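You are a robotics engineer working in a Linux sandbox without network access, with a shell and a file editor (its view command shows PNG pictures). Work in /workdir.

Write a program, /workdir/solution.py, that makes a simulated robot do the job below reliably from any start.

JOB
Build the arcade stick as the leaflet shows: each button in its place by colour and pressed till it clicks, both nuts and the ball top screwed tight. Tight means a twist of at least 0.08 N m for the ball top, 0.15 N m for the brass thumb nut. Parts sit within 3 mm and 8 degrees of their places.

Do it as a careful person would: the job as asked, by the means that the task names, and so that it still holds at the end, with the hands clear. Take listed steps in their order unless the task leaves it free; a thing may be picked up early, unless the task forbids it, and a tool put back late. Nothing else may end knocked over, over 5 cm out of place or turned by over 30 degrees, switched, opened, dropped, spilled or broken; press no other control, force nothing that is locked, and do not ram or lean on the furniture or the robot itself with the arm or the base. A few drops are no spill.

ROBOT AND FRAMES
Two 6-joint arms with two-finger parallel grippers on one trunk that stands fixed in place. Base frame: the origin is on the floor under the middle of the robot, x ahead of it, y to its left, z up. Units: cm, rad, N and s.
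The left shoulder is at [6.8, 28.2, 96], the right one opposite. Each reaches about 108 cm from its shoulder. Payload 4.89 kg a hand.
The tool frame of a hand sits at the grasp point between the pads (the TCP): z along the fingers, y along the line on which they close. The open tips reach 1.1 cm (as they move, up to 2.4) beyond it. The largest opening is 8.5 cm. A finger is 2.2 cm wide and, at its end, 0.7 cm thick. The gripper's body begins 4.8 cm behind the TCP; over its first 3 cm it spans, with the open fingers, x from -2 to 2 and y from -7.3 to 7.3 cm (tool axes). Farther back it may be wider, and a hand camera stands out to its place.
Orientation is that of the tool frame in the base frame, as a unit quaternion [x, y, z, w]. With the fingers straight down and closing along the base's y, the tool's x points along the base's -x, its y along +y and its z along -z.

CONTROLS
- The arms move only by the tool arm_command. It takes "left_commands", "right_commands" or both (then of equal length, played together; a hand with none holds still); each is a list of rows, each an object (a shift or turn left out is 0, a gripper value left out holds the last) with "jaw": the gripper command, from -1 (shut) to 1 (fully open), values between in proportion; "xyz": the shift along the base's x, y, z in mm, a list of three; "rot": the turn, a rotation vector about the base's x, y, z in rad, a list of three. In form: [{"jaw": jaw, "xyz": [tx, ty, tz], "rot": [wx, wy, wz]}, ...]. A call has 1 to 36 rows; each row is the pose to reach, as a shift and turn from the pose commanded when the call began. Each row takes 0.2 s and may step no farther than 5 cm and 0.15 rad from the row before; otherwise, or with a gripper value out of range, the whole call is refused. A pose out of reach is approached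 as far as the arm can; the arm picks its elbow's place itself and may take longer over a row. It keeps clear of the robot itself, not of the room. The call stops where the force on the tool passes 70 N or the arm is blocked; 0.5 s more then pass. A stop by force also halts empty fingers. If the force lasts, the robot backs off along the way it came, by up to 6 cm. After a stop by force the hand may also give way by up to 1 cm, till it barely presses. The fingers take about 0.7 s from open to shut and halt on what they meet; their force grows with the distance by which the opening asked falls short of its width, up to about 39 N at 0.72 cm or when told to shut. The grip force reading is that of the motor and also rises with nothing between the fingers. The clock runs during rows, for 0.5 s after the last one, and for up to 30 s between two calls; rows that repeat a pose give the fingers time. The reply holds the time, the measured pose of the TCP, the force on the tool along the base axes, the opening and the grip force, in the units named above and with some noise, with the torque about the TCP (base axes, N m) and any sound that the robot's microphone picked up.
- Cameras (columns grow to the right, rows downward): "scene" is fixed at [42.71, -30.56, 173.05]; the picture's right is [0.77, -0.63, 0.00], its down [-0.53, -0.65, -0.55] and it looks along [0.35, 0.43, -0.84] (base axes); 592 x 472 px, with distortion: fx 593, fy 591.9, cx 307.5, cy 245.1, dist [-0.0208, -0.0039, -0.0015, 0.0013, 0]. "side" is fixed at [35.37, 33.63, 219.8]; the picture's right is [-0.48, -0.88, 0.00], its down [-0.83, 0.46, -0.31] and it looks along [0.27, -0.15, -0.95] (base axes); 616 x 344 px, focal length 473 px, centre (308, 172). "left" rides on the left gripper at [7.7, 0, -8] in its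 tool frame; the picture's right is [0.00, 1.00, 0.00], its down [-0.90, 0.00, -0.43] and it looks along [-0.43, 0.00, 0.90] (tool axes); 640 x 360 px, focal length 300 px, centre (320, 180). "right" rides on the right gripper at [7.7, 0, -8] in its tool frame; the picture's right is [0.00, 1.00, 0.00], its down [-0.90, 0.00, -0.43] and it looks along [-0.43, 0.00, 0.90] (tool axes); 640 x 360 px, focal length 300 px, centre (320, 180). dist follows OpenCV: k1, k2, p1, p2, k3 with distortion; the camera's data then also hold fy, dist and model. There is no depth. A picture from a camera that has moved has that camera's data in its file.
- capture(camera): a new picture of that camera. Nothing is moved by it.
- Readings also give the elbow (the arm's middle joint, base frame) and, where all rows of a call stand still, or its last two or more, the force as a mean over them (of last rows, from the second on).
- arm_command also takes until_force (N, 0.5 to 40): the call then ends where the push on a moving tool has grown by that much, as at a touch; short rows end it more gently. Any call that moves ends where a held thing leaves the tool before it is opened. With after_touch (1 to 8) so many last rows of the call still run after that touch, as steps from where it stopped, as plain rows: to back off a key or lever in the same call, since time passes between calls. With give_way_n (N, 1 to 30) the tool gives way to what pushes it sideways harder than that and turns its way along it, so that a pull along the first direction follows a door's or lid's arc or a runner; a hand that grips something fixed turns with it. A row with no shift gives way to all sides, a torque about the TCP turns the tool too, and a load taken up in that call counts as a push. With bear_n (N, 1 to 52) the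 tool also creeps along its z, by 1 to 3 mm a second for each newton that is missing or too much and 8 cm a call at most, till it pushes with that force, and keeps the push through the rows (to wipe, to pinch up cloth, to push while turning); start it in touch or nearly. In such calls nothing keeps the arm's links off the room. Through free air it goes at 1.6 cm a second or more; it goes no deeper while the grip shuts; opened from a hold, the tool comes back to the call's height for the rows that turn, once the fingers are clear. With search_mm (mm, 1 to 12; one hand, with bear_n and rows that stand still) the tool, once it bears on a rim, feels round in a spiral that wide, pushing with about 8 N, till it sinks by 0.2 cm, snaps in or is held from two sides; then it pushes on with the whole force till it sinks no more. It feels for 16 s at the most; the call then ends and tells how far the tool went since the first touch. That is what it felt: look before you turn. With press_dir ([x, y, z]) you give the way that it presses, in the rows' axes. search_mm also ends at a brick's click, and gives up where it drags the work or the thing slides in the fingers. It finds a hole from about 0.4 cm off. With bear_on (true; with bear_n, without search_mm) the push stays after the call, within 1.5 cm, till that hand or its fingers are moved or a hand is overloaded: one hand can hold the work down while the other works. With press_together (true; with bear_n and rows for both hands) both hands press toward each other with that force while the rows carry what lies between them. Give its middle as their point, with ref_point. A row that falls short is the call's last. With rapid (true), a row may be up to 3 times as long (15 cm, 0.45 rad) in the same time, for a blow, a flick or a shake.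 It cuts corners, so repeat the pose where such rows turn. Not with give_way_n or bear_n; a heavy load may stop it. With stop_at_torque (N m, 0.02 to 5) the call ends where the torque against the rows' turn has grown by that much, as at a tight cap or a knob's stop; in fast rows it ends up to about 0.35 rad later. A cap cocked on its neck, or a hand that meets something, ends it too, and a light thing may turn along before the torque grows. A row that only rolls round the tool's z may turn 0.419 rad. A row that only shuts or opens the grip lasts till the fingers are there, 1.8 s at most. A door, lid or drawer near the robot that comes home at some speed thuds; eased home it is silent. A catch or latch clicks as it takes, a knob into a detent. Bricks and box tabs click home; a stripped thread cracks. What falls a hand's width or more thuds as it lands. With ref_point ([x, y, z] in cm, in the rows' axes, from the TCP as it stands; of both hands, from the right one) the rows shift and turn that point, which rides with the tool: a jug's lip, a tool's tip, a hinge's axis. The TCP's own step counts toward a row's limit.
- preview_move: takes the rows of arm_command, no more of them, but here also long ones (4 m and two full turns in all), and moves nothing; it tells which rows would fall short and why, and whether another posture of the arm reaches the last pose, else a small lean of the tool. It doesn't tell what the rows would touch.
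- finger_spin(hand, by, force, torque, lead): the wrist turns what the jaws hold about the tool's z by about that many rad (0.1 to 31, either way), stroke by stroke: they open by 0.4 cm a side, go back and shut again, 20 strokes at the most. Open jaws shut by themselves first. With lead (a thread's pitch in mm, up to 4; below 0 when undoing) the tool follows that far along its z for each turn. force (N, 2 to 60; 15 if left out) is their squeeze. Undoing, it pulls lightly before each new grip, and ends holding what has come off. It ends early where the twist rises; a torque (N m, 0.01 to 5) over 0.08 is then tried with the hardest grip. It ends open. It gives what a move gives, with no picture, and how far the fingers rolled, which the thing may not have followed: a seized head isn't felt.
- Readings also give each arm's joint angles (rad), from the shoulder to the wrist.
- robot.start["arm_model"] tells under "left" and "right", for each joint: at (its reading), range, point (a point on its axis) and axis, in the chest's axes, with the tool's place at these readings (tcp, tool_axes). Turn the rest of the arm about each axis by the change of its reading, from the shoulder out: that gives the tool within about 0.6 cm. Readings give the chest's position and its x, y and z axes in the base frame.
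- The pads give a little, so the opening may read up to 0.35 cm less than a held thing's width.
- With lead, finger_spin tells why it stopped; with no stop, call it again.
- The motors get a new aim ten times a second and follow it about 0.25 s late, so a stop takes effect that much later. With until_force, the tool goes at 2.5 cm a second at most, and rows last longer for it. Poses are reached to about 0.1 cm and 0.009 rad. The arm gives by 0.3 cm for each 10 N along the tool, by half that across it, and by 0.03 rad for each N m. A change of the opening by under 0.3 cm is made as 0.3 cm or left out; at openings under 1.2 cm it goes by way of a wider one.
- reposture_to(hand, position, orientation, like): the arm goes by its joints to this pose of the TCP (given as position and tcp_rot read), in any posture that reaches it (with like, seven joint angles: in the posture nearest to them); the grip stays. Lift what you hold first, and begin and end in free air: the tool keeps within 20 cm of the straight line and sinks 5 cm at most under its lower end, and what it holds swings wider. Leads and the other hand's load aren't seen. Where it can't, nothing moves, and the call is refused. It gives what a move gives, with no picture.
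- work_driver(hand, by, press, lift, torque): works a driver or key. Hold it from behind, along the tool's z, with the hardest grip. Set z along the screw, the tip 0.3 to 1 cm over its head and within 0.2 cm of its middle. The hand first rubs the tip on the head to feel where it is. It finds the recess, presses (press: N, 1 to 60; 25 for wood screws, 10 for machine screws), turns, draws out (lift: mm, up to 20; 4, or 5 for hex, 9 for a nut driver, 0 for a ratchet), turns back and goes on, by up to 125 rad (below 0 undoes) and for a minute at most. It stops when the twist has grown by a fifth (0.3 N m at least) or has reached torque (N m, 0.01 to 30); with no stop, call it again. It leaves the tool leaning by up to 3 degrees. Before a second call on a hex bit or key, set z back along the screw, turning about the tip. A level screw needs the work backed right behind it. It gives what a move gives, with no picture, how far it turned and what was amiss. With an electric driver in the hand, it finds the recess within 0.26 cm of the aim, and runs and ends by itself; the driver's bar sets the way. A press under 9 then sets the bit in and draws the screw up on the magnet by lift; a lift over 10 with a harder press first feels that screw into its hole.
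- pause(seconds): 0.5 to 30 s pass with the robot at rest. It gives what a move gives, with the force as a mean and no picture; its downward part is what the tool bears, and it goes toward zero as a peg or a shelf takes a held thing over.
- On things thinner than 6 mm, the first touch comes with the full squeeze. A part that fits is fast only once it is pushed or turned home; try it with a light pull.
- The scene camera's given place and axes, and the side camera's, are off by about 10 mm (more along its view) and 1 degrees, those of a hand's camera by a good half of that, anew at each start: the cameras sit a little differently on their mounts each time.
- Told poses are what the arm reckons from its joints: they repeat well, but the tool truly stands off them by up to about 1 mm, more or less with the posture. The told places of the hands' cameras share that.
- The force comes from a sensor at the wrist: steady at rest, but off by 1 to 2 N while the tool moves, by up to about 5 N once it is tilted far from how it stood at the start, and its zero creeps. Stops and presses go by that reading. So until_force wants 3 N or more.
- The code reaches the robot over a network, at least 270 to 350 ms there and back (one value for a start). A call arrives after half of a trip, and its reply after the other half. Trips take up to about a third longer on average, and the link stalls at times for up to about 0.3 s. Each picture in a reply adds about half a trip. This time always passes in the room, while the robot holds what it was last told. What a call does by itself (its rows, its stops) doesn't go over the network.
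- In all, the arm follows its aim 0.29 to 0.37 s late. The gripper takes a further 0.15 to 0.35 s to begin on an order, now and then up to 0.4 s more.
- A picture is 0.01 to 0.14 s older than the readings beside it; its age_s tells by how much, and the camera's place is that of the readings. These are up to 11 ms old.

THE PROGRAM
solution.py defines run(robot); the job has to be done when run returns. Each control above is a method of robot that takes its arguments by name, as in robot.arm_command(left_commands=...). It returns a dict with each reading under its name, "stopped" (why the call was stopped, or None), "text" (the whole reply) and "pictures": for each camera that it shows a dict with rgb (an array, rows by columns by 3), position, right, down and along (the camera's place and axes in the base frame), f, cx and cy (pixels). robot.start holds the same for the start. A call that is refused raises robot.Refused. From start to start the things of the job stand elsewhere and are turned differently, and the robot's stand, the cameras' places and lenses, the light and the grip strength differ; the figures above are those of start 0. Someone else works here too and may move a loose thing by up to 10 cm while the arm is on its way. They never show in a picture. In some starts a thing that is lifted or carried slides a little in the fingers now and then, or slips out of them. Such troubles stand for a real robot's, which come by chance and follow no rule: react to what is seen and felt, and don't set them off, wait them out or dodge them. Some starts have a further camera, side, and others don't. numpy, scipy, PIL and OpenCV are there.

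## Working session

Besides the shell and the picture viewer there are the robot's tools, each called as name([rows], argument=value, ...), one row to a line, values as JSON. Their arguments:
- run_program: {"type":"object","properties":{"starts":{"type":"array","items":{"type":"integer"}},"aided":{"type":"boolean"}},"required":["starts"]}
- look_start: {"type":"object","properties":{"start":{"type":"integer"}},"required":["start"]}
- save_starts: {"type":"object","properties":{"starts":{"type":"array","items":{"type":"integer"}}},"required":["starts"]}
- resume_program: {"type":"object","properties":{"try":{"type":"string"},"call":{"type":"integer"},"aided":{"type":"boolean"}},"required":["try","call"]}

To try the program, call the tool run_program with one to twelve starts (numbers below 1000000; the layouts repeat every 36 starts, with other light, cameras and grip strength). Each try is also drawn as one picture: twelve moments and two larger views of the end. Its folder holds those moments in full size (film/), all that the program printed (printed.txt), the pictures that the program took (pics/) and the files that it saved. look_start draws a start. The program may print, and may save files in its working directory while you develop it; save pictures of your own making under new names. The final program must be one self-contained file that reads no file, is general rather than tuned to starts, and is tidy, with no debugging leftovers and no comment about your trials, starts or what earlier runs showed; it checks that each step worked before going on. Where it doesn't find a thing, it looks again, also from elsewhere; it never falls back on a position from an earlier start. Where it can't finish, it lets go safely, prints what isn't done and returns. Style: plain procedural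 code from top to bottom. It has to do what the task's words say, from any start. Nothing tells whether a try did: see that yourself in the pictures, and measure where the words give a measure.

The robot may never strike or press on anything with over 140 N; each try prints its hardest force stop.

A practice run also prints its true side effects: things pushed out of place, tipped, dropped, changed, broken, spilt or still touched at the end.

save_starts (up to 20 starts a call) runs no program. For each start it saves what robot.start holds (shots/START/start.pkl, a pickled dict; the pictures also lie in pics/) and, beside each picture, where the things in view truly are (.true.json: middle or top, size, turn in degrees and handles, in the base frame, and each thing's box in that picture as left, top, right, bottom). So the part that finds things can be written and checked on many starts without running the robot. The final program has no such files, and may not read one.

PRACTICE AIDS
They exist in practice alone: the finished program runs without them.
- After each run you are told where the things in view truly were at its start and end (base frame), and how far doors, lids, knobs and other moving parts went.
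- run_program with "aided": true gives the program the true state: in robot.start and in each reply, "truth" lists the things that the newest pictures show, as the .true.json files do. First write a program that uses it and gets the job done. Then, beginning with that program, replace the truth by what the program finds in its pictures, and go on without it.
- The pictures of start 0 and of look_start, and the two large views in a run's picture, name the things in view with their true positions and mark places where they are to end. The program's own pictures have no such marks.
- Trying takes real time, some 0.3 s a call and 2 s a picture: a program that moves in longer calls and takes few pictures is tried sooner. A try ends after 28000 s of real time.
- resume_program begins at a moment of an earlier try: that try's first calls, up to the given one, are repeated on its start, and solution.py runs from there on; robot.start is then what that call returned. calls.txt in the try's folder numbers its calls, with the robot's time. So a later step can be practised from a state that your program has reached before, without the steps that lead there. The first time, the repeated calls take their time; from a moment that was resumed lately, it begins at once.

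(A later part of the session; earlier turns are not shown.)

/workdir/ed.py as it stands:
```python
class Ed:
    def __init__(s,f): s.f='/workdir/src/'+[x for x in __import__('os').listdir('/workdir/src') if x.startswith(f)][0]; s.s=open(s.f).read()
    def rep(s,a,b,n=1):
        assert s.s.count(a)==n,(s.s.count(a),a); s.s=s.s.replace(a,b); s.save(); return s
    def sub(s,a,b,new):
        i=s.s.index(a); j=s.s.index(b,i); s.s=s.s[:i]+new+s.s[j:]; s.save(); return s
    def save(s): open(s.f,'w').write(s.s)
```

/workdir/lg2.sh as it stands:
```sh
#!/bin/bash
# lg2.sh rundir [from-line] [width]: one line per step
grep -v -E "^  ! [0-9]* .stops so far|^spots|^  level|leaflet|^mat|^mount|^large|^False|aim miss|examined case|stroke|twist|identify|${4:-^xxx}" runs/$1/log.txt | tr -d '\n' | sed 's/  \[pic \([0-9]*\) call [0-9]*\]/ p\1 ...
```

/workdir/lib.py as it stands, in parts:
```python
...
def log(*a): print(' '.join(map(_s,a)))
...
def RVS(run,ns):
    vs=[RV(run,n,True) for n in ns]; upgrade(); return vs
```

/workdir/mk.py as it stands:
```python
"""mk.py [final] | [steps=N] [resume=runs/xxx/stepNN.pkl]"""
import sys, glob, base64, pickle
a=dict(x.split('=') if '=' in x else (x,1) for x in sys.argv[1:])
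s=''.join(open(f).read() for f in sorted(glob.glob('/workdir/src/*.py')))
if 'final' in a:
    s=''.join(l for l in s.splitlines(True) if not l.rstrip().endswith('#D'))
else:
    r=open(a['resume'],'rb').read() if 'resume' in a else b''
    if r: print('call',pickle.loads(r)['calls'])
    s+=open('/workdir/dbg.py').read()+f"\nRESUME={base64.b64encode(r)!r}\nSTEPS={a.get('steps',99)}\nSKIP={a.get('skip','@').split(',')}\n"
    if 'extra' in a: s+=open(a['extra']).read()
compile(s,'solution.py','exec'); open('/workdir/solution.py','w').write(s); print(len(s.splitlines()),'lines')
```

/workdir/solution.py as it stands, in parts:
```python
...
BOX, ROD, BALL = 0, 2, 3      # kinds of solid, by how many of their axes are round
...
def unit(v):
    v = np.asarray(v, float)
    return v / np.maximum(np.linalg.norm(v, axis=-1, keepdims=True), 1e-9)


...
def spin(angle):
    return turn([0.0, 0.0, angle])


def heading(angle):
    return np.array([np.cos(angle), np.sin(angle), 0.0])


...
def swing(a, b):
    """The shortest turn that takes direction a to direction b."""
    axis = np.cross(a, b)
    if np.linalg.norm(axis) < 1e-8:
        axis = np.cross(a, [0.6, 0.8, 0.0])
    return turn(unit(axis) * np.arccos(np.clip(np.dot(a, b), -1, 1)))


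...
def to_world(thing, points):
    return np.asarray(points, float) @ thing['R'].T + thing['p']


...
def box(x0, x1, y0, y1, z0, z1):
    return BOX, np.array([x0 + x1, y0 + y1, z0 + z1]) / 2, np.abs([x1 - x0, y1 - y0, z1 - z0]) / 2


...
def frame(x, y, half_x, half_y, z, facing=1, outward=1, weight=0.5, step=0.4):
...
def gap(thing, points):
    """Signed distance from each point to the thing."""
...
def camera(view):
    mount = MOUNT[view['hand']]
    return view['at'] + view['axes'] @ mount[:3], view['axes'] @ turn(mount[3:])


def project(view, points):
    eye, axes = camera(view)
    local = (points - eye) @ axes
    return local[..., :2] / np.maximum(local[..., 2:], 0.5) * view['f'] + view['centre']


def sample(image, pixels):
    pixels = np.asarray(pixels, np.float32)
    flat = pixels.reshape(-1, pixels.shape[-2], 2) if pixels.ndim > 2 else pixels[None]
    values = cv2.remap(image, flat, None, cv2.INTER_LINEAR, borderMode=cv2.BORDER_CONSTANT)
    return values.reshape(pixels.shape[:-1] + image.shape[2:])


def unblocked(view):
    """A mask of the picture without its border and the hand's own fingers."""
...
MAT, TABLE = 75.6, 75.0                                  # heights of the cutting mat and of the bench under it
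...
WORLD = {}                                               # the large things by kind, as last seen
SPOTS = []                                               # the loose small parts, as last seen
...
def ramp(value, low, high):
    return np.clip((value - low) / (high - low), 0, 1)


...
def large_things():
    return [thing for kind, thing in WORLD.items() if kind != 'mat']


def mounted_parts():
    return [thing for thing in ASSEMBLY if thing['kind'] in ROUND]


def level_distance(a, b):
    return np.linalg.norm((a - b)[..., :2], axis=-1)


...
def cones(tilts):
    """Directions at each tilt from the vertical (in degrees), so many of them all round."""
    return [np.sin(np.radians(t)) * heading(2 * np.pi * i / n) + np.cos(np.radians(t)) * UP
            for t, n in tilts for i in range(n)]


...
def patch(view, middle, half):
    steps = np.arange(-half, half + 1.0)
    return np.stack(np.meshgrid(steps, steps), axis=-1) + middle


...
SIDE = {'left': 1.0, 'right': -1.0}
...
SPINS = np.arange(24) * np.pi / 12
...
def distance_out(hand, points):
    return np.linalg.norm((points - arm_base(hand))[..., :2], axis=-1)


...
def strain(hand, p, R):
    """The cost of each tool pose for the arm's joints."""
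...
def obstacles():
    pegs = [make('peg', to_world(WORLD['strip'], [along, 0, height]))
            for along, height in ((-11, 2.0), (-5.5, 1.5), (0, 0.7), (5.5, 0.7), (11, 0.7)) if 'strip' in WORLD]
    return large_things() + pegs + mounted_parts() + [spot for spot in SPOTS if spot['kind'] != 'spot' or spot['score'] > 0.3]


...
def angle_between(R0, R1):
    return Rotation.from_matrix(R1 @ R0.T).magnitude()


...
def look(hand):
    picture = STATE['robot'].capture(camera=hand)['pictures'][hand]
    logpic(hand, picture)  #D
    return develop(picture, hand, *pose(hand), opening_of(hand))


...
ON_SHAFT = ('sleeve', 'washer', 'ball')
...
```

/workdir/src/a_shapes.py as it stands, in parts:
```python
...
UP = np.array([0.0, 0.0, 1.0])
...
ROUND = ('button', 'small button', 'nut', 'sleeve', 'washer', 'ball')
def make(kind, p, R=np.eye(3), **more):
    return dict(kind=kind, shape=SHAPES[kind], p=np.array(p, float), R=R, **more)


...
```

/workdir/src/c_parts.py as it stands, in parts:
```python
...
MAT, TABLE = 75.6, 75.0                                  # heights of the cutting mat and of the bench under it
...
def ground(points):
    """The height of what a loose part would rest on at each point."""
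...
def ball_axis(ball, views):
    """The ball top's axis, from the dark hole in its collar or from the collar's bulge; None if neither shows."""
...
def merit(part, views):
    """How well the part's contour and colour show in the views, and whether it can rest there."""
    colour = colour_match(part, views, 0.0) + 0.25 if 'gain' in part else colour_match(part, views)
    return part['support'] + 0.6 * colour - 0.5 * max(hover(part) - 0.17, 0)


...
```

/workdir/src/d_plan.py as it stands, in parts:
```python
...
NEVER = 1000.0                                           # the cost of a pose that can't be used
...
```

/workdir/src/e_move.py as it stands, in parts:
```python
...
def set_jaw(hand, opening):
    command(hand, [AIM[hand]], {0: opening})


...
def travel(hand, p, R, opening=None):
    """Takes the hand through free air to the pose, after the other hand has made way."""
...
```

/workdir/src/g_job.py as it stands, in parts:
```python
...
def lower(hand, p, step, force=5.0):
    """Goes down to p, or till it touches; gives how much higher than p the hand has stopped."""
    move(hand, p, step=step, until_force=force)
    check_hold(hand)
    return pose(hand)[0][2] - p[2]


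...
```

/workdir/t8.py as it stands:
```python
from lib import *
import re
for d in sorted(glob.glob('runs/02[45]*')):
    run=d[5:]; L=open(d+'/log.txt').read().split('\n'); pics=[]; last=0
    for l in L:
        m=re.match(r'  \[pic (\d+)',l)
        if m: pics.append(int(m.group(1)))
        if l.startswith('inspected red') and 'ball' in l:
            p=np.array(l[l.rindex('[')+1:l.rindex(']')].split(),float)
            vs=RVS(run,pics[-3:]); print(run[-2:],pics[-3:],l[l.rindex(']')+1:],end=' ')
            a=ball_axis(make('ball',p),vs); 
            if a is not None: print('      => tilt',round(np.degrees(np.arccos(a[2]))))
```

```bash
cd /workdir && for s in 68 70; do grep -E "TRIAL|RESULT|heard" runs/027_start$s/log.txt | tr '\n' ' ' | sed 's/TRIAL/\n/g; s/RESULT . //g; s/the washer has left the hand//g; s/stopped in row[^:]*: //g; s/; the commanded[^)]*//g' | cut -c1-170; echo; done
```

```text
 A False touch 0.03 -0.40 shut 0.04 -0.60 3.76 None held 3.76 3.60 
 B True touch -0.08 1.10 shut 0.00 2.50 3.80 None held 3.80 3.80 
 C True touch -0.03 3.30 shut 0.02 2.40 3.80 None held 3.80 3.80 
 D True touch 0.00 11.60 shut 0.00 13.40 3.80 None held 3.80 3.80 
 E True touch -0.10 1.00 shut -0.01 3.20 3.80 None LOST  
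 A True touch -0.15 0.30 shut -0.03 2.50 3.76 None LOST    ! 119 (heard: thud, thud) LOST no loose grey washer was found LOST no loose grey washer was found LOST no loose


 A False touch -0.04 0.00 shut -0.04 0.40 3.80 None held 3.80 3.80 
 B True touch -0.11 0.50 shut -0.01 2.40 3.59 None held 3.59 3.59 
 C True touch -0.11 1.60 shut -0.01 5.40 3.53 None LOST  
 D True touch -0.03 11.70 shut -0.03 12.00 3.80 None held 3.80 3.80 
 E True touch -0.11 1.80 shut -0.02 3.20 3.76 None LOST  
 A True touch -0.18 1.20 shut -0.03 4.90 3.76 None held 3.76 3.76 
 B True touch -0.14 0.50 shut -0.03 3.40 3.63 None held 3.63 3.63 LOST the washer can not be reached 
 D True touch -0.03 12.70 shut -0.03 13.20 3.67 None held 3.67 3.67 
 E True touch -0.10 1.40 shut 0.27 2.60 3.09 None LOST  
 A True touch -0.18 0.80 shut -0.01 4.10 3.59 None held 3.59 3.59 
 B True touch -0.12 1.70 shut -0.01 3.40 3.72 None held 3.72 3.72 
 C True touch -0.06 3.30 shut -0.00 5.60 3.67 None held 3.67 3.67 
 D True touch 0.00 12.40 shut 0.01 11.80 3.63 None LOST  
 E True touch -0.14 1.30 shut -0.02 2.60 3.53 None held 3.53 3.53 
 A True touch -0.18 0.90 shut -0.02 4.30 3.59 None held 3.59 3.59 
 B True touch -0.11 1.40 shut -0.00 2.90 3.63 None held 3.63 3.63 
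 C True touch -0.05 4.40 shut -0.00 6.30 3.57 None held 3.57 3.57 
 D True touch -0.04 10.20 shut -0.04 11.00 3.76 None LOST  
 E True touch -0.10 1.40 shut -0.04 2.70 3.67 None held 3.67 3.67 
```

```bash
cd /workdir && python3 - <<'E'
from ed import Ed
e=Ed('g')
e.sub("    thin = kind == 'washer' and part['p'][2]","    log('  width'",'''    if flat:
        # Lying flat, it is caught only by finger tips that bear on what it lies on.
        lower(hand, p - UP, 0.05, 10.0)
    set_jaw(hand, 0)
''')
e.rep("""    travel(hand, p + above * (UP if kind in ROUND else -R[:, 2]), R, plan['opening'])
""","""    flat = kind == 'washer' and part['p'][2] < ground(part['p']) + 0.4
    travel(hand, p + above * (UP if kind in ROUND else -R[:, 2]), R, plan['opening'] - 0.45 * flat)
""")
e=Ed('c')
e.rep("    return ways, np.where(excess < 0.35, np.maximum(excess, 0), 0)\n","    return ways, excess\n")
e.rep("        bulge += (expected * (2 * excess - expected)).sum(1)\n","""        if np.sum(np.abs(excess - 0.12) > 0.22) < 4:
            bulge += (expected * (2 * np.clip(excess, 0, 0.3) - expected)).sum(1)
        log('    outline', np.sum(excess < -0.1), np.sum(excess > 0.34))  #D
""")
E
sed -i "s/runs\/02\[45\]/runs\/02[56]/" t8.py; cat >> t8.py <<'E'
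vs=RVS('026_start39',(104,105,106)); p=np.array([68.9,3,78.3]); ball_axis(make('ball',p),vs)
E
python3 t8.py | tr '\n' ' ' | sed -E 's/  */ /g; s/outline //g; s/hole contrast ([0-9.]+) \[[^]]*\]/h\1/g; s/ ([0-9][0-9] \[[0-9]+), [0-9]+, [0-9]+\]/\n\1/g'
```

```text
56 [255, 256, 257] 0 1.32 0.08) 0 0 0 0 0 0 h0.04 bulge 0.00 [0. 0. 1.]
56 [266 104 1.22 0.08) 0 9 5 0 1 0 h0.44 bulge 0.07 [-1. 0. 0.03] => tilt 100
56 [271 104 1.10 0.09) 9 2 1 4 0 0 h0.65 bulge 0.42 [-0.41 0.56 0.72] => tilt 104
56 [276 92 1.12 0.07) 0 0 1 5 1 6 h0.06 bulge 0.33 [0.26 0.93 0.24] => tilt 76
56 [281 0 1.27 0.08) 0 0 0 0 0 0 h0.00 bulge 0.00 [-0.6 0.62 0.5 ]
59 [189 0 1.29 0.04) 0 0 0 0 0 4 h0.00 bulge 0.00 [0.74 0.27 0.62]
59 [197 11 1.19 0.03) 0 0 1 0 1 0 h0.02 bulge 0.27 [ 0.17 -0.94 0.31] => tilt 72
59 [202 0 1.13 0.05) 0 0 0 0 0 0 h0.00 bulge 0.45 [ 0.37 -0.88 0.31] => tilt 72
59 [224 120 1.25 0.09) 0 1 1 0 0 0 h1.09 bulge 0.65 [-0.98 0.21 0.03] => tilt 120
59 [229 93 1.21 0.21) 2 4 0 6 3 6 h0.03 bulge 0.00 [0. 0. 1.]
59 [234 0 1.21 0.01) 0 0 0 0 0 0 h0.00 bulge 0.00 [-0.8 0.34 0.5 ]
60 [237 0 1.33 0.08) 0 0 0 0 0 0 h0.00 bulge 0.00 [0.19 0.72 0.67]
64 [133 0 1.28 0.01) 0 0 0 0 0 0 h0.00 bulge 0.00 [0. 0. 1.]
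64 [141 0 1.28 0.03) 0 0 0 0 0 0 h0.00 bulge 0.00 [0. 0. 1.]
70 [165 0 1.31 0.09) 0 0 2 0 0 0 h0.04 bulge 0.00 [-0.78 -0.1 0.62]
71 [186 0 1.30 0.12) 0 0 0 7 0 4 h0.00 bulge 0.01 [ 0.6 -0.62 0.5 ]
71 [194 0 1.26 0.09) 0 0 0 8 0 7 h0.00 bulge 0.01 [ 0.6 -0.62 0.5 ]
40 [130 152 1.24 0.11) 0 7 0 0 10 5 h1.56 bulge 0.01 [-0.88 -0.47 0.03] => tilt 152
40 [135 156 1.05 0.01) 3 2 5 7 12 3 h1.00 bulge 0.00 [0. 0. 1.] => tilt 156
40 [140 128 1.09 0.09) 3 1 12 6 8 4 h0.77 bulge 0.00 [0. 0. 1.] => tilt 128
40 [145 93 1.13 0.11) 5 1 7 7 9 0 h0.00 bulge 0.00 [0. 0. 1.]
40 [150 0 1.25 0.08) 0 0 0 0 0 0 h0.00 bulge 0.00 [-0.73 0.46 0.5 ]
40 [158 120 1.18 0.11) 0 0 0 0 0 0 h1.10 bulge 0.25 [ 0.44 -0.9 0.03] => tilt 120
40 [163 95 1.10 0.05) 5 1 9 6 6 4 h0.17 bulge 0.00 [0. 0. 1.]
40 [168 0 1.26 0.06) 0 0 0 0 0 0 h0.00 bulge 0.00 [-0.7 -0.24 0.67]
40 [179 124 1.16 0.06) 0 0 0 0 0 0 h0.50 bulge 0.31 [-0.95 0. 0.31] => tilt 124
40 [184 92 1.10 0.13) 10 1 9 3 4 6 h0.00 bulge 0.00 [0. 0. 1.]
40 [189 0 1.26 0.07) 0 0 0 0 0 0 h0.00 bulge 0.00 [-0.7 -0.24 0.67]
61 [161 152 1.33 0.06) 0 0 0 0 0 0 h1.83 bulge 0.19 [-0.9 0.03 0.44] => tilt 152
61 [166 160 1.22 0.11) 4 6 4 3 0 7 h1.32 bulge 0.00 [0. 0. 1.] => tilt 160
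61 [171 132 1.12 0.00) 0 0 0 7 2 0 h1.29 bulge 0.25 [0.17 0.98 0.03] => tilt 128
61 [176 103 1.22 0.08) 0 0 0 5 0 6 h0.04 bulge 0.05 [-0.72 -0.69 0.03]
61 [181 0 1.28 0.03) 0 0 0 0 0 0 h0.00 bulge 0.00 [-0.86 -0.07 0.5 ]
61 [189 64 1.19 0.01) 0 0 0 7 18 7 h0.10 bulge 0.21 [-0.1 0.95 0.31] => tilt 72
61 [194 64 1.27 0.04) 0 4 9 0 0 2 h0.00 bulge 0.22 [-0.77 -0.61 0.17] => tilt 80
61 [199 148 1.23 0.08) 0 0 0 0 0 0 h1.64 bulge 0.00 [-0.73 0.46 0.5 ] => tilt 148
61 [204 92 1.22 0.08) 0 0 0 5 0 5 h0.00 bulge 0.05 [0.37 0.93 0.03]
61 [209 0 1.29 0.02) 0 0 0 0 0 0 h0.00 bulge 0.00 [-0.53 0.64 0.56]
61 [220 156 1.26 0.04) 0 0 0 1 0 3 h1.81 bulge 0.28 [0.79 0.52 0.31] => tilt 156
61 [225 108 1.16 0.04) 0 0 0 7 8 0 h0.93 bulge 0.12 [-0.71 -0.63 0.31] => tilt 108
61 [230 84 1.20 0.11) 0 1 1 7 1 6 h0.02 bulge 0.35 [-0.94 -0.24 0.24] => tilt 76
61 [235 0 1.30 0.02) 0 0 0 0 0 0 h0.00 bulge 0.00 [-0.84 0.21 0.5 ]
68 [185 116 1.13 0.05) 0 8 1 9 0 9 h1.31 bulge 0.00 [0. 0. 1.] => tilt 116
68 [190 88 1.11 0.05) 0 0 0 2 0 5 h0.24 bulge 0.49 [-0.1 0.99 0.03] => tilt 88
68 [195 76 1.15 0.07) 0 0 0 0 0 0 h0.00 bulge 0.68 [-0.83 -0.47 0.31] => tilt 72
68 [200 0 1.22 0.05) 0 0 0 0 0 0 h0.00 bulge 0.00 [-0.84 -0.21 0.5 ]
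68 [211 152 1.19 0.08) 0 0 0 0 0 0 h1.63 bulge 0.00 [0. 0. 1.] => tilt 152
68 [216 103 1.19 0.06) 0 0 0 3 0 6 h0.06 bulge 0.20 [-0.37 -0.93 0.03] => tilt 88
68 [221 92 1.20 0.12) 0 1 10 5 6 4 h0.37 bulge 0.14 [-0.88 -0.47 0.1 ]
68 [226 0 1.25 0.07) 0 0 0 0 0 0 h0.00 bulge 0.00 [0. 0. 1.]
68 [234 156 1.09 0.01) 0 0 0 0 0 1 h1.13 bulge 0.00 [-0.73 -0.31 0.62] => tilt 156
68 [239 104 1.17 0.06) 0 0 0 4 10 0 h0.83 bulge 0.02 [-0.1 0.86 0.5 ] => tilt 104
68 [244 0 1.27 0.06) 0 0 0 0 0 0 h0.00 bulge 0.00 [-0.84 0.21 0.5 ] 1 0 3 0 6 0 h0.10 bulge 0.26 [ 0.29 -0.85 0.44] 
```

```bash
cd /workdir && python3 - <<'E'
from ed import Ed
e=Ed('c')
e.sub("        ways, excess = ball_outline(ball, view)\n","def merit(part, views):",'''    contrast /= cover
    log('  hole contrast', contrast.max(), axes[contrast.argmax()])  #D
    if contrast.max() > 0.4:
        return axes[contrast.argmax()]

    axes = axes[axes[:, 2] > -0.01]
    bulges = []
    for ways, excess in (ball_outline(ball, view) for view in views):
        if excess.max() < 0.34 and np.sum(excess < -0.1) < 2:
            cosine = np.maximum(-axes @ ways.T, 0.1)
            expected = np.maximum(np.minimum(1.78 / cosine, 0.9 / np.sqrt(1.0001 - cosine ** 2)) - 1.73, 0)
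            bulges.append((expected * (2 * np.maximum(excess, 0) - expected)).sum(1))
    bulge = sum(bulges, np.zeros(len(axes)))
    log('  bulge', len(bulges), bulge.max(), bulge[0], axes[bulge.argmax()])  #D
    return axes[bulge.argmax()] if len(bulges) > 1 and bulge.max() > max(bulge[0], 0) + 0.15 else None


''')
e.rep("    contrast, cover, bulge = np.zeros(len(axes)), np.full(len(axes), 0.4), np.zeros(len(axes))\n","    contrast, cover = np.zeros(len(axes)), np.full(len(axes), 0.4)\n")
E
python3 t8.py | tr '\n' ' ' | sed -E 's/  */ /g; s/hole contrast ([0-9.]+) \[[^]]*\]/h\1/g; s/ ([0-9][0-9] \[[0-9]+), [0-9]+, [0-9]+\]/\n\1/g' | grep "bulge.*=>"; ./lg2.sh 026_start61 3 5000 | grep -E "^== the red" | grep -o -E "inspected red[^)]*\)|rearrange ball [^]]*\]|lean [^]]*\]|DROP|width [0-9.]+|set down [-0-9.]+" | tr '\n' ' ' | sed 's/inspected red \[[^]]*\]/\n/g; s/  */ /g'
```

```text
59 [197 11 1.19 0.03) h0.02 bulge 3 0.27 0.00 [ 0.17 -0.94 0.31] => tilt 72
59 [202 0 1.13 0.05) h0.00 bulge 3 0.45 0.00 [ 0.37 -0.88 0.31] => tilt 72
68 [195 76 1.15 0.07) h0.00 bulge 3 0.68 0.00 [-0.83 -0.47 0.31] => tilt 72

 (ball [70.18 3.27 77.29] 152 1.33 0.06) rearrange ball 152 [80.59 0.47 83.07] lean [ 24. 3. 166.24] width 3.37 set down -0.09 
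 (ball [80.79 0.46 82.97] 160 1.22 0.11) rearrange ball 160 [80.59 0.47 83.07] lean [ 24. 11. 125.] width 3.37 set down -0.05 
 (ball [80.61 0.5 83.03] 132 1.12 0.00) rearrange ball 132 [80.59 0.47 83.07] lean [ 12. -18. 102.74] width 3.37 set down -0.07 
 (ball [80.51 0.64 83.02] 103 1.22 0.08) rearrange ball 103 [67.2 30. 77.36] lean [43. 60. 0.] width 3.40 set down 0.08 
 (ball [67.04 30.05 77.32] 0 1.28 0.03) lean [0. 0. 0.] width 3.40 DROP 
 (ball [74.19 20.8 77.34] 64 1.19 0.01) rearrange ball 64 [80.6 0.46 83.07] lean [ 18. -18. 64.] width 3.40 set down -0.09 
 (ball [80.54 0.45 82.99] 64 1.27 0.04) rearrange ball 64 [67.2 30. 77.36] lean [16.19 48. 0. ] width 3.47 set down 0.03 
 (ball [68.66 32.27 77.27] 148 1.23 0.08) rearrange ball 148 [80.6 0.46 83.07] lean [48. -8. 92.] width 3.44 set down -0.08 
 (ball [80.52 0.59 83.01] 92 1.22 0.08) rearrange ball 92 [67.2 30. 77.36] lean [31.85 60. 0. ] width 3.40 set down 0.22 
 (ball [67.38 30.22 77.33] 0 1.29 0.02) lean [0. 0. 0.] width 3.40 DROP 
 None p220 p221 p222 hole contrast 1.80 [ 0.15 -0.38 -0.91] bulge 0.01 [0.78 0.27 0.56]
 (ball [67.63 16.77 77.31] 156 1.26 0.04) rearrange ball 156 [80.59 0.45 83.07] lean [ 48. 16. 107.81] width 3.40 set down -0.05 
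 (ball [80.47 0.35 83.06] 108 1.16 0.04) rearrange ball 108 [80.59 0.45 83.07] lean [12. 4. 92.51] width 3.40 set down -0.02 
 (ball [80.69 0.58 82.98] 84 1.20 0.11) rearrange ball 84 [67.2 30. 77.36] lean [24. 60. 0.] width 3.40 set down 0.17 
 (ball [67.14 30.12 77.33] 0 1.30 0.02) lean [0. 0. 0.] width 3.40 
```

```bash
cd /workdir && python3 - <<'E'
from ed import Ed
e=Ed('d')
e.sub("        floor = np.maximum(ground(corners)","        p = p + np.outer(raised, UP)",'''        floor = np.maximum(ground(corners), under) if kind in ROUND else under
        raised = np.maximum(floor + min(0.15, 0.3 * room) - corners[..., 2], 0).max(1)
        lowest = corners[..., 2].mean(1) if kind == 'washer' else corners[..., 2].min(1)
        too_high = lowest + raised > under + room - min(0.25, 0.4 * room)
''')
e.rep("    best = dict(cost=NEVER)\n    for least","    under = ground(point) if kind in ROUND else MAT\n    room = max(point[2] - under, 0.1)\n    best = dict(cost=NEVER)\n    for least")
E
python3 mk.py final; awk 'length>120{print FILENAME":"FNR": "length": "$0}' src/*.py | grep -v '#D$' | cut -c5-
```

```text
1920 lines
a_shapes.py:139: 135:     'strip': shape([box(-13.4, 13.4, -2.1, 2.1, -1, 0)], [frame(0, 0, 13.4, 2.1, 0, weight=0.2), frame(0, 0, 13.4, 2.1, -1, -1)], 0.0),
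c_parts.py:48: 123:             'grey': ramp(np.hypot(red - 0.05, blue + 0.04), 0.3, 0.15) * ramp(level, 0.25, 0.17) * ramp(level, 0.03, 0.05)}
c_parts.py:159: 121:     return max(centre @ way + (half[0] if k == BALL else half[0] * np.hypot(*way[:2]) + half[2] * abs(way[2]) if k == ROD
c_parts.py:174: 125:             gaps[-1] = np.where(into_hole > 0, np.hypot(into_hole, np.maximum(gaps[-1], 0)), np.maximum(gaps[-1], into_hole))
c_parts.py:276: 125:         facing = ramp((unit(camera(view)[0] - hole) * -axes).sum(1), 0.3, 0.6) * sample(unblocked(view), project(view, hole))
c_parts.py:322: 123:     """Poses that are easily taken for the part's own: a little shifted or tipped, and a nut's head the other way round."""
c_parts.py:330: 122:     """How the part at the coloured spot most likely lies; a sought part may also lean on something or stick in a hole."""
d_plan.py:36: 124:     azimuth = np.arctan2(way[..., 1], way[..., 0]) + SIDE[hand] * np.arcsin(13.4 / np.maximum(distance_out(hand, last), 14))
d_plan.py:70: 126:     return large_things() + pegs + mounted_parts() + [spot for spot in SPOTS if spot['kind'] != 'spot' or spot['score'] > 0.3]
d_plan.py:138: 135:     return [across, dict(across, spins=SPINS[6::12], width=ahead + behind, point=part['p'] + heading(downhill) * (ahead - behind) / 2)]
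d_plan.py:147: 126:         holds += [dict(point=part['p'] + closing * (ahead - behind) / 2 + off * heading(yaw), width=ahead + behind, depth=0.6,
d_plan.py:222: 129:     cost = strain(hand, p, R) + 0.12 * further + (3.0 if slant else 0.8) * (np.arccos(np.clip(to_eye[:, 2], -1, 1)) - slant) ** 2
e_move.py:33: 127:         rows = [{'xyz': (10 * (p - p0)).tolist(), 'rot': Rotation.from_matrix(R @ R0.T).as_rotvec().tolist()} for p, R in some]
e_move.py:89: 128:     n = int(max(np.linalg.norm(end[0] - start[0]) / 2.0, abs(rolls[1] - rolls[0]) / 0.1, angle_between(start[1], end[1]) / 0.1))
f_find.py:13: 123:     for hand, x, y, quarters in (('right', 77, -14, -1), ('right', 58, -22, 0), ('right', 77, -36, 1), ('left', 56, 12, 0),
f_find.py:67: 123:     gaps = [points[:, 2].min() - np.where(on_mat(thing['p']), MAT, TABLE)] + [gap(other, points).min() for other in others]
f_find.py:68: 128:     gaps += [gap(thing, to_world(other, other['shape']['edges'][:, :3])).min() for other in others if 'edges' in other['shape']]
f_find.py:94: 133:         places = np.vstack([level_grid(centre + height * UP, 3.5, 3.5, 0.25).reshape(-1, 3) for height in np.arange(-4.8, 4.9, 0.3)])
f_find.py:115: 127:         attitudes = [swing(UP, axis) @ spin(yaw) for axis in cones([(0, 1), (20, 6), (40, 10), (60, 12)]) for yaw in SPINS[:6]]
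f_find.py:137: 126:         guesses = [scan('panel', [view], panel['p'] + height * UP, 4.5, 4.5, yaws)[0] for height in np.arange(-2.1, 2.2, 0.7)]
f_find.py:175: 127:     strip = WORLD['strip'] = find_large('strip', left, middle + UP, 34, 50, allowed=lambda grid: apart(grid) & on_mat(grid, 1))
f_find.py:187: 121:     return any(level_distance(point, hole) < 2.7 and all(level_distance(hole, part['p']) > 1 for part in mounted_parts())
f_find.py:248: 123:             if any(level_distance(old['p'], new['p']) < (2.3 if old['colour'] == colour else 1.5 * (old['kind'] != 'spot'))
f_find.py:271: 123:     return spot['score'] + (spot['kind'] != 'spot') + spot.get('rank', 0) - 0.45 * (max(rivals, default=0) > spot['score'])
g_job.py:8: 124:          'small button': (1.5, 0.8, -0.7), 'sleeve': (5.75, 0.8, 0.5), 'washer': (3.75, 0.7, 0.1), 'ball': (5.41, 5.1, 4.6)}
g_job.py:93: 123:     point = WORLD['lever']['p'] if kind in ON_SHAFT else to_world(WORLD['case' if kind == 'nut' else 'panel'], [*place, 0])
g_job.py:150: 126:     room = np.min([gap(thing, grid + rise * UP) for thing in obstacles() if thing is not near for rise in (0.9, 2.4)], axis=0)
g_job.py:152: 133:     merit = (np.minimum(room, 6.5) - 0.03 * level_distance(grid, near['p']) - 0.4 * np.maximum(distance_out(next_hand, grid) - 83, 0)
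g_job.py:260: 124:         return [(part['p'] + spin(a) @ (p0 - part['p']) - (0.05 + pitch * (turned + feed * (start - a)) / (2 * np.pi)) * UP,
g_job.py:320: 121:     share = colour_match(dict(standing_out(seen), colour='dark' if kind in ('sleeve', 'washer') else colour), views, 0.0)
g_job.py:441: 126:              *zip(['teal', 'orange', 'yellow', 'purple'], UPPER_ROW), *zip(['purple', 'yellow', 'teal', 'orange'], LOWER_ROW),
g_job.py:443: 130:     return listed + [(f'the {colour} {KINDS[colour]} at {place}', partial(mount_small, colour, place)) for colour, place in small]
```

```bash
cd /workdir && cp solution.py /tmp/before.py && rm -rf src_bak6 && cp -r src src_bak6 && python3 - <<'E'
from ed import Ed
def brk(f, *pairs):
    """(text just before the break, text just after it, indent)"""
    e=Ed(f)
    for a,b,n in pairs: e.rep(a+' '+b, a+'\n'+' '*n+b)
brk('a',("[box(-13.4, 13.4, -2.1, 2.1, -1, 0)],","[frame(0, 0, 13.4",19))
brk('c',("0.3, 0.15) * ramp(level, 0.25, 0.17)","* ramp(level, 0.03",12),
 ("(half[0] if k == BALL else","half[0] * np.hypot",31),
 ("np.maximum(gaps[-1], 0)),","np.maximum(gaps[-1], into_hole))",32))
Ed('c').rep("abs(way[2]) if k == ROD\n                               else half @ np.abs(way)) for k,","abs(way[2]) if k == ROD else half @ np.abs(way))\n               for k,")
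Ed('c').rep("""        facing = ramp((unit(camera(view)[0] - hole) * -axes).sum(1), 0.3, 0.6) * sample(unblocked(view), project(view, hole))
""","""        facing = (ramp((unit(camera(view)[0] - hole) * -axes).sum(1), 0.3, 0.6)
                  * sample(unblocked(view), project(view, hole)))
""").rep("Poses that are easily taken for the part's own: a little shifted or tipped, and a nut's head the other way round.","Poses easily taken for the part's own: a little shifted or tipped, and a nut's head the other way round."
).rep("How the part at the coloured spot most likely lies; a sought part may also lean on something or stick in a hole.","How the part at the coloured spot most likely lies; a sought one may also lean, or stick in a hole.")
e=Ed('d')
e.rep("""    azimuth = np.arctan2(way[..., 1], way[..., 0]) + SIDE[hand] * np.arcsin(13.4 / np.maximum(distance_out(hand, last), 14))
""","""    azimuth = (np.arctan2(way[..., 1], way[..., 0])
               + SIDE[hand] * np.arcsin(13.4 / np.maximum(distance_out(hand, last), 14)))
""").rep("""    return large_things() + pegs + mounted_parts() + [spot for spot in SPOTS if spot['kind'] != 'spot' or spot['score'] > 0.3]
""","""    return (large_things() + pegs + mounted_parts()
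            + [spot for spot in SPOTS if spot['kind'] != 'spot' or spot['score'] > 0.3])
""").rep("""    cost = strain(hand, p, R) + 0.12 * further + (3.0 if slant else 0.8) * (np.arccos(np.clip(to_eye[:, 2], -1, 1)) - slant) ** 2
""","""    cost = (strain(hand, p, R) + 0.12 * further
            + (3.0 if slant else 0.8) * (np.arccos(np.clip(to_eye[:, 2], -1, 1)) - slant) ** 2)
""").rep("off * heading(yaw), width=ahead + behind, depth=0.6,\n                       frame=spin(yaw), spins=SPINS[::12], rough=1.0 + abs(off)) for off","off * heading(yaw), width=ahead + behind,\n                       depth=0.6, frame=spin(yaw), spins=SPINS[::12], rough=1.0 + abs(off)) for off")
brk('d',("width=ahead + behind,","point=part['p'] + heading(downhill)",25))
brk('e',(".as_rotvec().tolist()}","for p, R in some]",16),("abs(rolls[1] - rolls[0]) / 0.1,","angle_between(start[1]",16))
e=Ed('f')
e.rep("""(('right', 77, -14, -1), ('right', 58, -22, 0), ('right', 77, -36, 1), ('left', 56, 12, 0),
                                 ('left', 76, 8, -1), ('left', 78, 32, -1), ('left', 72, 58, -1), ('left', 56, 42, 0)):""","""(('right', 77, -14, -1), ('right', 58, -22, 0), ('right', 77, -36, 1),
                                 ('left', 56, 12, 0), ('left', 76, 8, -1), ('left', 78, 32, -1),
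                                 ('left', 72, 58, -1), ('left', 56, 42, 0)):""")
e.rep("MAT, TABLE)] + [gap(other, points).min() for other in others]","MAT, TABLE)]\n    gaps += [gap(other, points).min() for other in others]")
e.rep("""    return any(level_distance(point, hole) < 2.7 and all(level_distance(hole, part['p']) > 1 for part in mounted_parts())
               for hole in holes)""","""    return any(level_distance(point, hole) < 2.7
               and all(level_distance(hole, part['p']) > 1 for part in mounted_parts()) for hole in holes)""")
e.rep("""            if any(level_distance(old['p'], new['p']) < (2.3 if old['colour'] == colour else 1.5 * (old['kind'] != 'spot'))
                   for old in SPOTS + rejected):""","""            if any(level_distance(old['p'], new['p'])
                   < (2.3 if old['colour'] == colour else 1.5 * (old['kind'] != 'spot')) for old in SPOTS + rejected):""")
e.rep("""    return spot['score'] + (spot['kind'] != 'spot') + spot.get('rank', 0) - 0.45 * (max(rivals, default=0) > spot['score'])""","""    return (spot['score'] + (spot['kind'] != 'spot') + spot.get('rank', 0)
            - 0.45 * (max(rivals, default=0) > spot['score']))""")
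brk('f',("['edges'][:, :3])).min()","for other in others if 'edges'",13),(".reshape(-1, 3)","for height in np.arange(-4.8",28),
 ("swing(UP, axis) @ spin(yaw)","for axis in cones([(0, 1), (20",21),("4.5, 4.5, yaws)[0]","for height in",19),("middle + UP, 34, 50,","allowed=lambda",40))
e=Ed('g')
e.rep("""SEATS = {'lever': (-0.1, -1.27, -1.27), 'panel': (1.8, 0.4, 0.4), 'nut': (2.1, 1.58, 1.1), 'button': (1.5, 0.8, -0.7),
         'small button': (1.5, 0.8, -0.7), 'sleeve': (5.75, 0.8, 0.5), 'washer': (3.75, 0.7, 0.1), 'ball': (5.41, 5.1, 4.6)}""","""SEATS = {'lever': (-0.1, -1.27, -1.27), 'panel': (1.8, 0.4, 0.4), 'nut': (2.1, 1.58, 1.1),
         'button': (1.5, 0.8, -0.7), 'small button': (1.5, 0.8, -0.7),
         'sleeve': (5.75, 0.8, 0.5), 'washer': (3.75, 0.7, 0.1), 'ball': (5.41, 5.1, 4.6)}""")
e.rep("""    point = WORLD['lever']['p'] if kind in ON_SHAFT else to_world(WORLD['case' if kind == 'nut' else 'panel'], [*place, 0])""","""    point = (WORLD['lever']['p'] if kind in ON_SHAFT
             else to_world(WORLD['case' if kind == 'nut' else 'panel'], [*place, 0]))""")
e.rep("""(part['p'] + spin(a) @ (p0 - part['p']) - (0.05 + pitch * (turned + feed * (start - a)) / (2 * np.pi)) * UP,
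                 spin(a) @ R0) for a in angles]""","""(part['p'] + spin(a) @ (p0 - part['p'])
                 - (0.05 + pitch * (turned + feed * (start - a)) / (2 * np.pi)) * UP, spin(a) @ R0) for a in angles]""")
brk('g',("gap(thing, grid + rise * UP)","for thing in obstacles()",19),("0.03 * level_distance(grid, near['p'])","- 0.4 * np.maximum(distance_out(next_hand",13),
 ("else colour),","views, 0.0)",25),("UPPER_ROW),","*zip(['purple'",13),("partial(mount_small, colour, place))","for colour, place in small]",21))

docs={'a':{'frame':"The four edges of a level rectangle.",'posts':"The four upright edges of a box.",'make':"A thing of that kind with its origin at p and its axes in R.",
  'tip_reach':"How far the finger tips reach past the TCP; they swing out as they close."},
 'b':{'camera':"The camera's true place and axes for a picture.",'level_grid':None},
 'c':{'silhouette':"Which of the pixels the part covers.",'patch':"A square of pixels."},
 'd':{'stretch':"How far the arm has to stretch for a tool at p that points along z.",'roll_of':"The angle of the arm's last joint.",
  'rolled':"The tool's orientation for a direction and an angle of the last joint.",'obstacles':"All that is known to stand on the bench.",'pad_corners':"The outer corners of the finger tips."},
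 'e':{'line':"Poses along a straight line, close enough together to be rows.",'drawn_in':"The nearest place to p, at the same height, that the arm reaches."},
 'f':{'find_mat':"The cutting mat is the largest green patch.",'list_spots':"Lists the coloured patches all over the bench."},
 'g':{'in_world':"The held part in the base frame.",'steps':"The job in the leaflet's order: a name and a function of the number of failed attempts for each step.",
  'look_again':"With the panel out of the way, calibrates the right camera and lists the small parts anew.",'run':"Works through the steps; one that fails is begun again from a fresh look."}}
import re
for f,d in docs.items():
    e=Ed(f)
    for name,doc in d.items():
        if doc:
            m=re.search(r'^def %s\(.*\):\n'%name,e.s,re.M); e.s=e.s[:m.end()]+'    """%s"""\n'%doc+e.s[m.end():]
    e.save()
e=Ed('a'); e.s='''"""Builds the arcade stick in the order of its leaflet.

Things are found in the hand cameras' pictures by fitting their shapes to the edges seen there. Each part is measured
from close by, stood upright if need be, set in its place and checked. Lengths are in cm, in the robot's base frame.
"""
'''+e.s; e.save()
E
python3 mk.py final; python3 - <<'E'
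import ast,difflib
def norm(f):
    t=ast.parse(open(f).read())
    for n in ast.walk(t):
        if isinstance(n,(ast.FunctionDef,ast.Module,ast.ClassDef)) and ast.get_docstring(n) and len(n.body)>1: n.body=n.body[1:]
    return ast.unparse(t).split('\n')
print('\n'.join(l[:160] for l in difflib.unified_diff(norm('/tmp/before.py'),norm('/workdir/solution.py'),n=0,lineterm='')))
E
awk 'length>120{print FNR": "length}' solution.py; grep -n -E "log\(|#D|pickle|open\(|yaw_of" solution.py; python3 -m pyflakes solution.py 2>&1 | head
```

```text
1971 lines
--- 
+++ 
@@ -932 +932,2 @@
-    gaps = [points[:, 2].min() - np.where(on_mat(thing['p']), MAT, TABLE)] + [gap(other, points).min() for other in others]
+    gaps = [points[:, 2].min() - np.where(on_mat(thing['p']), MAT, TABLE)]
+    gaps += [gap(other, points).min() for other in others]
296:    r, g, b = np.moveaxis(np.log(light + 0.02), -1, 0)
453:        hue = np.log(few[:, [0, 2]] / few[:, [1]])
458:        r, g, b = np.moveaxis(np.log(light + 0.01), -1, 0)
488:    slope = np.hypot(*np.gradient(np.log(cv2.GaussianBlur(level, (0, 0), 0.8) + 0.02)))
704:        red = np.log(view['light'][..., 0] + 0.02)
python3.13: No module named pyflakes
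```

```bash
cd /workdir && cp solution.py /tmp/sol_before.py && python3 mk.py final && cmp solution.py /tmp/sol_before.py && wc -l solution.py && grep -n "#D\|open(\|pickle" solution.py | head; ls runs | tail -3
```

```text
1971 lines
1971 solution.py
026_start68
027_start68
027_start70
```

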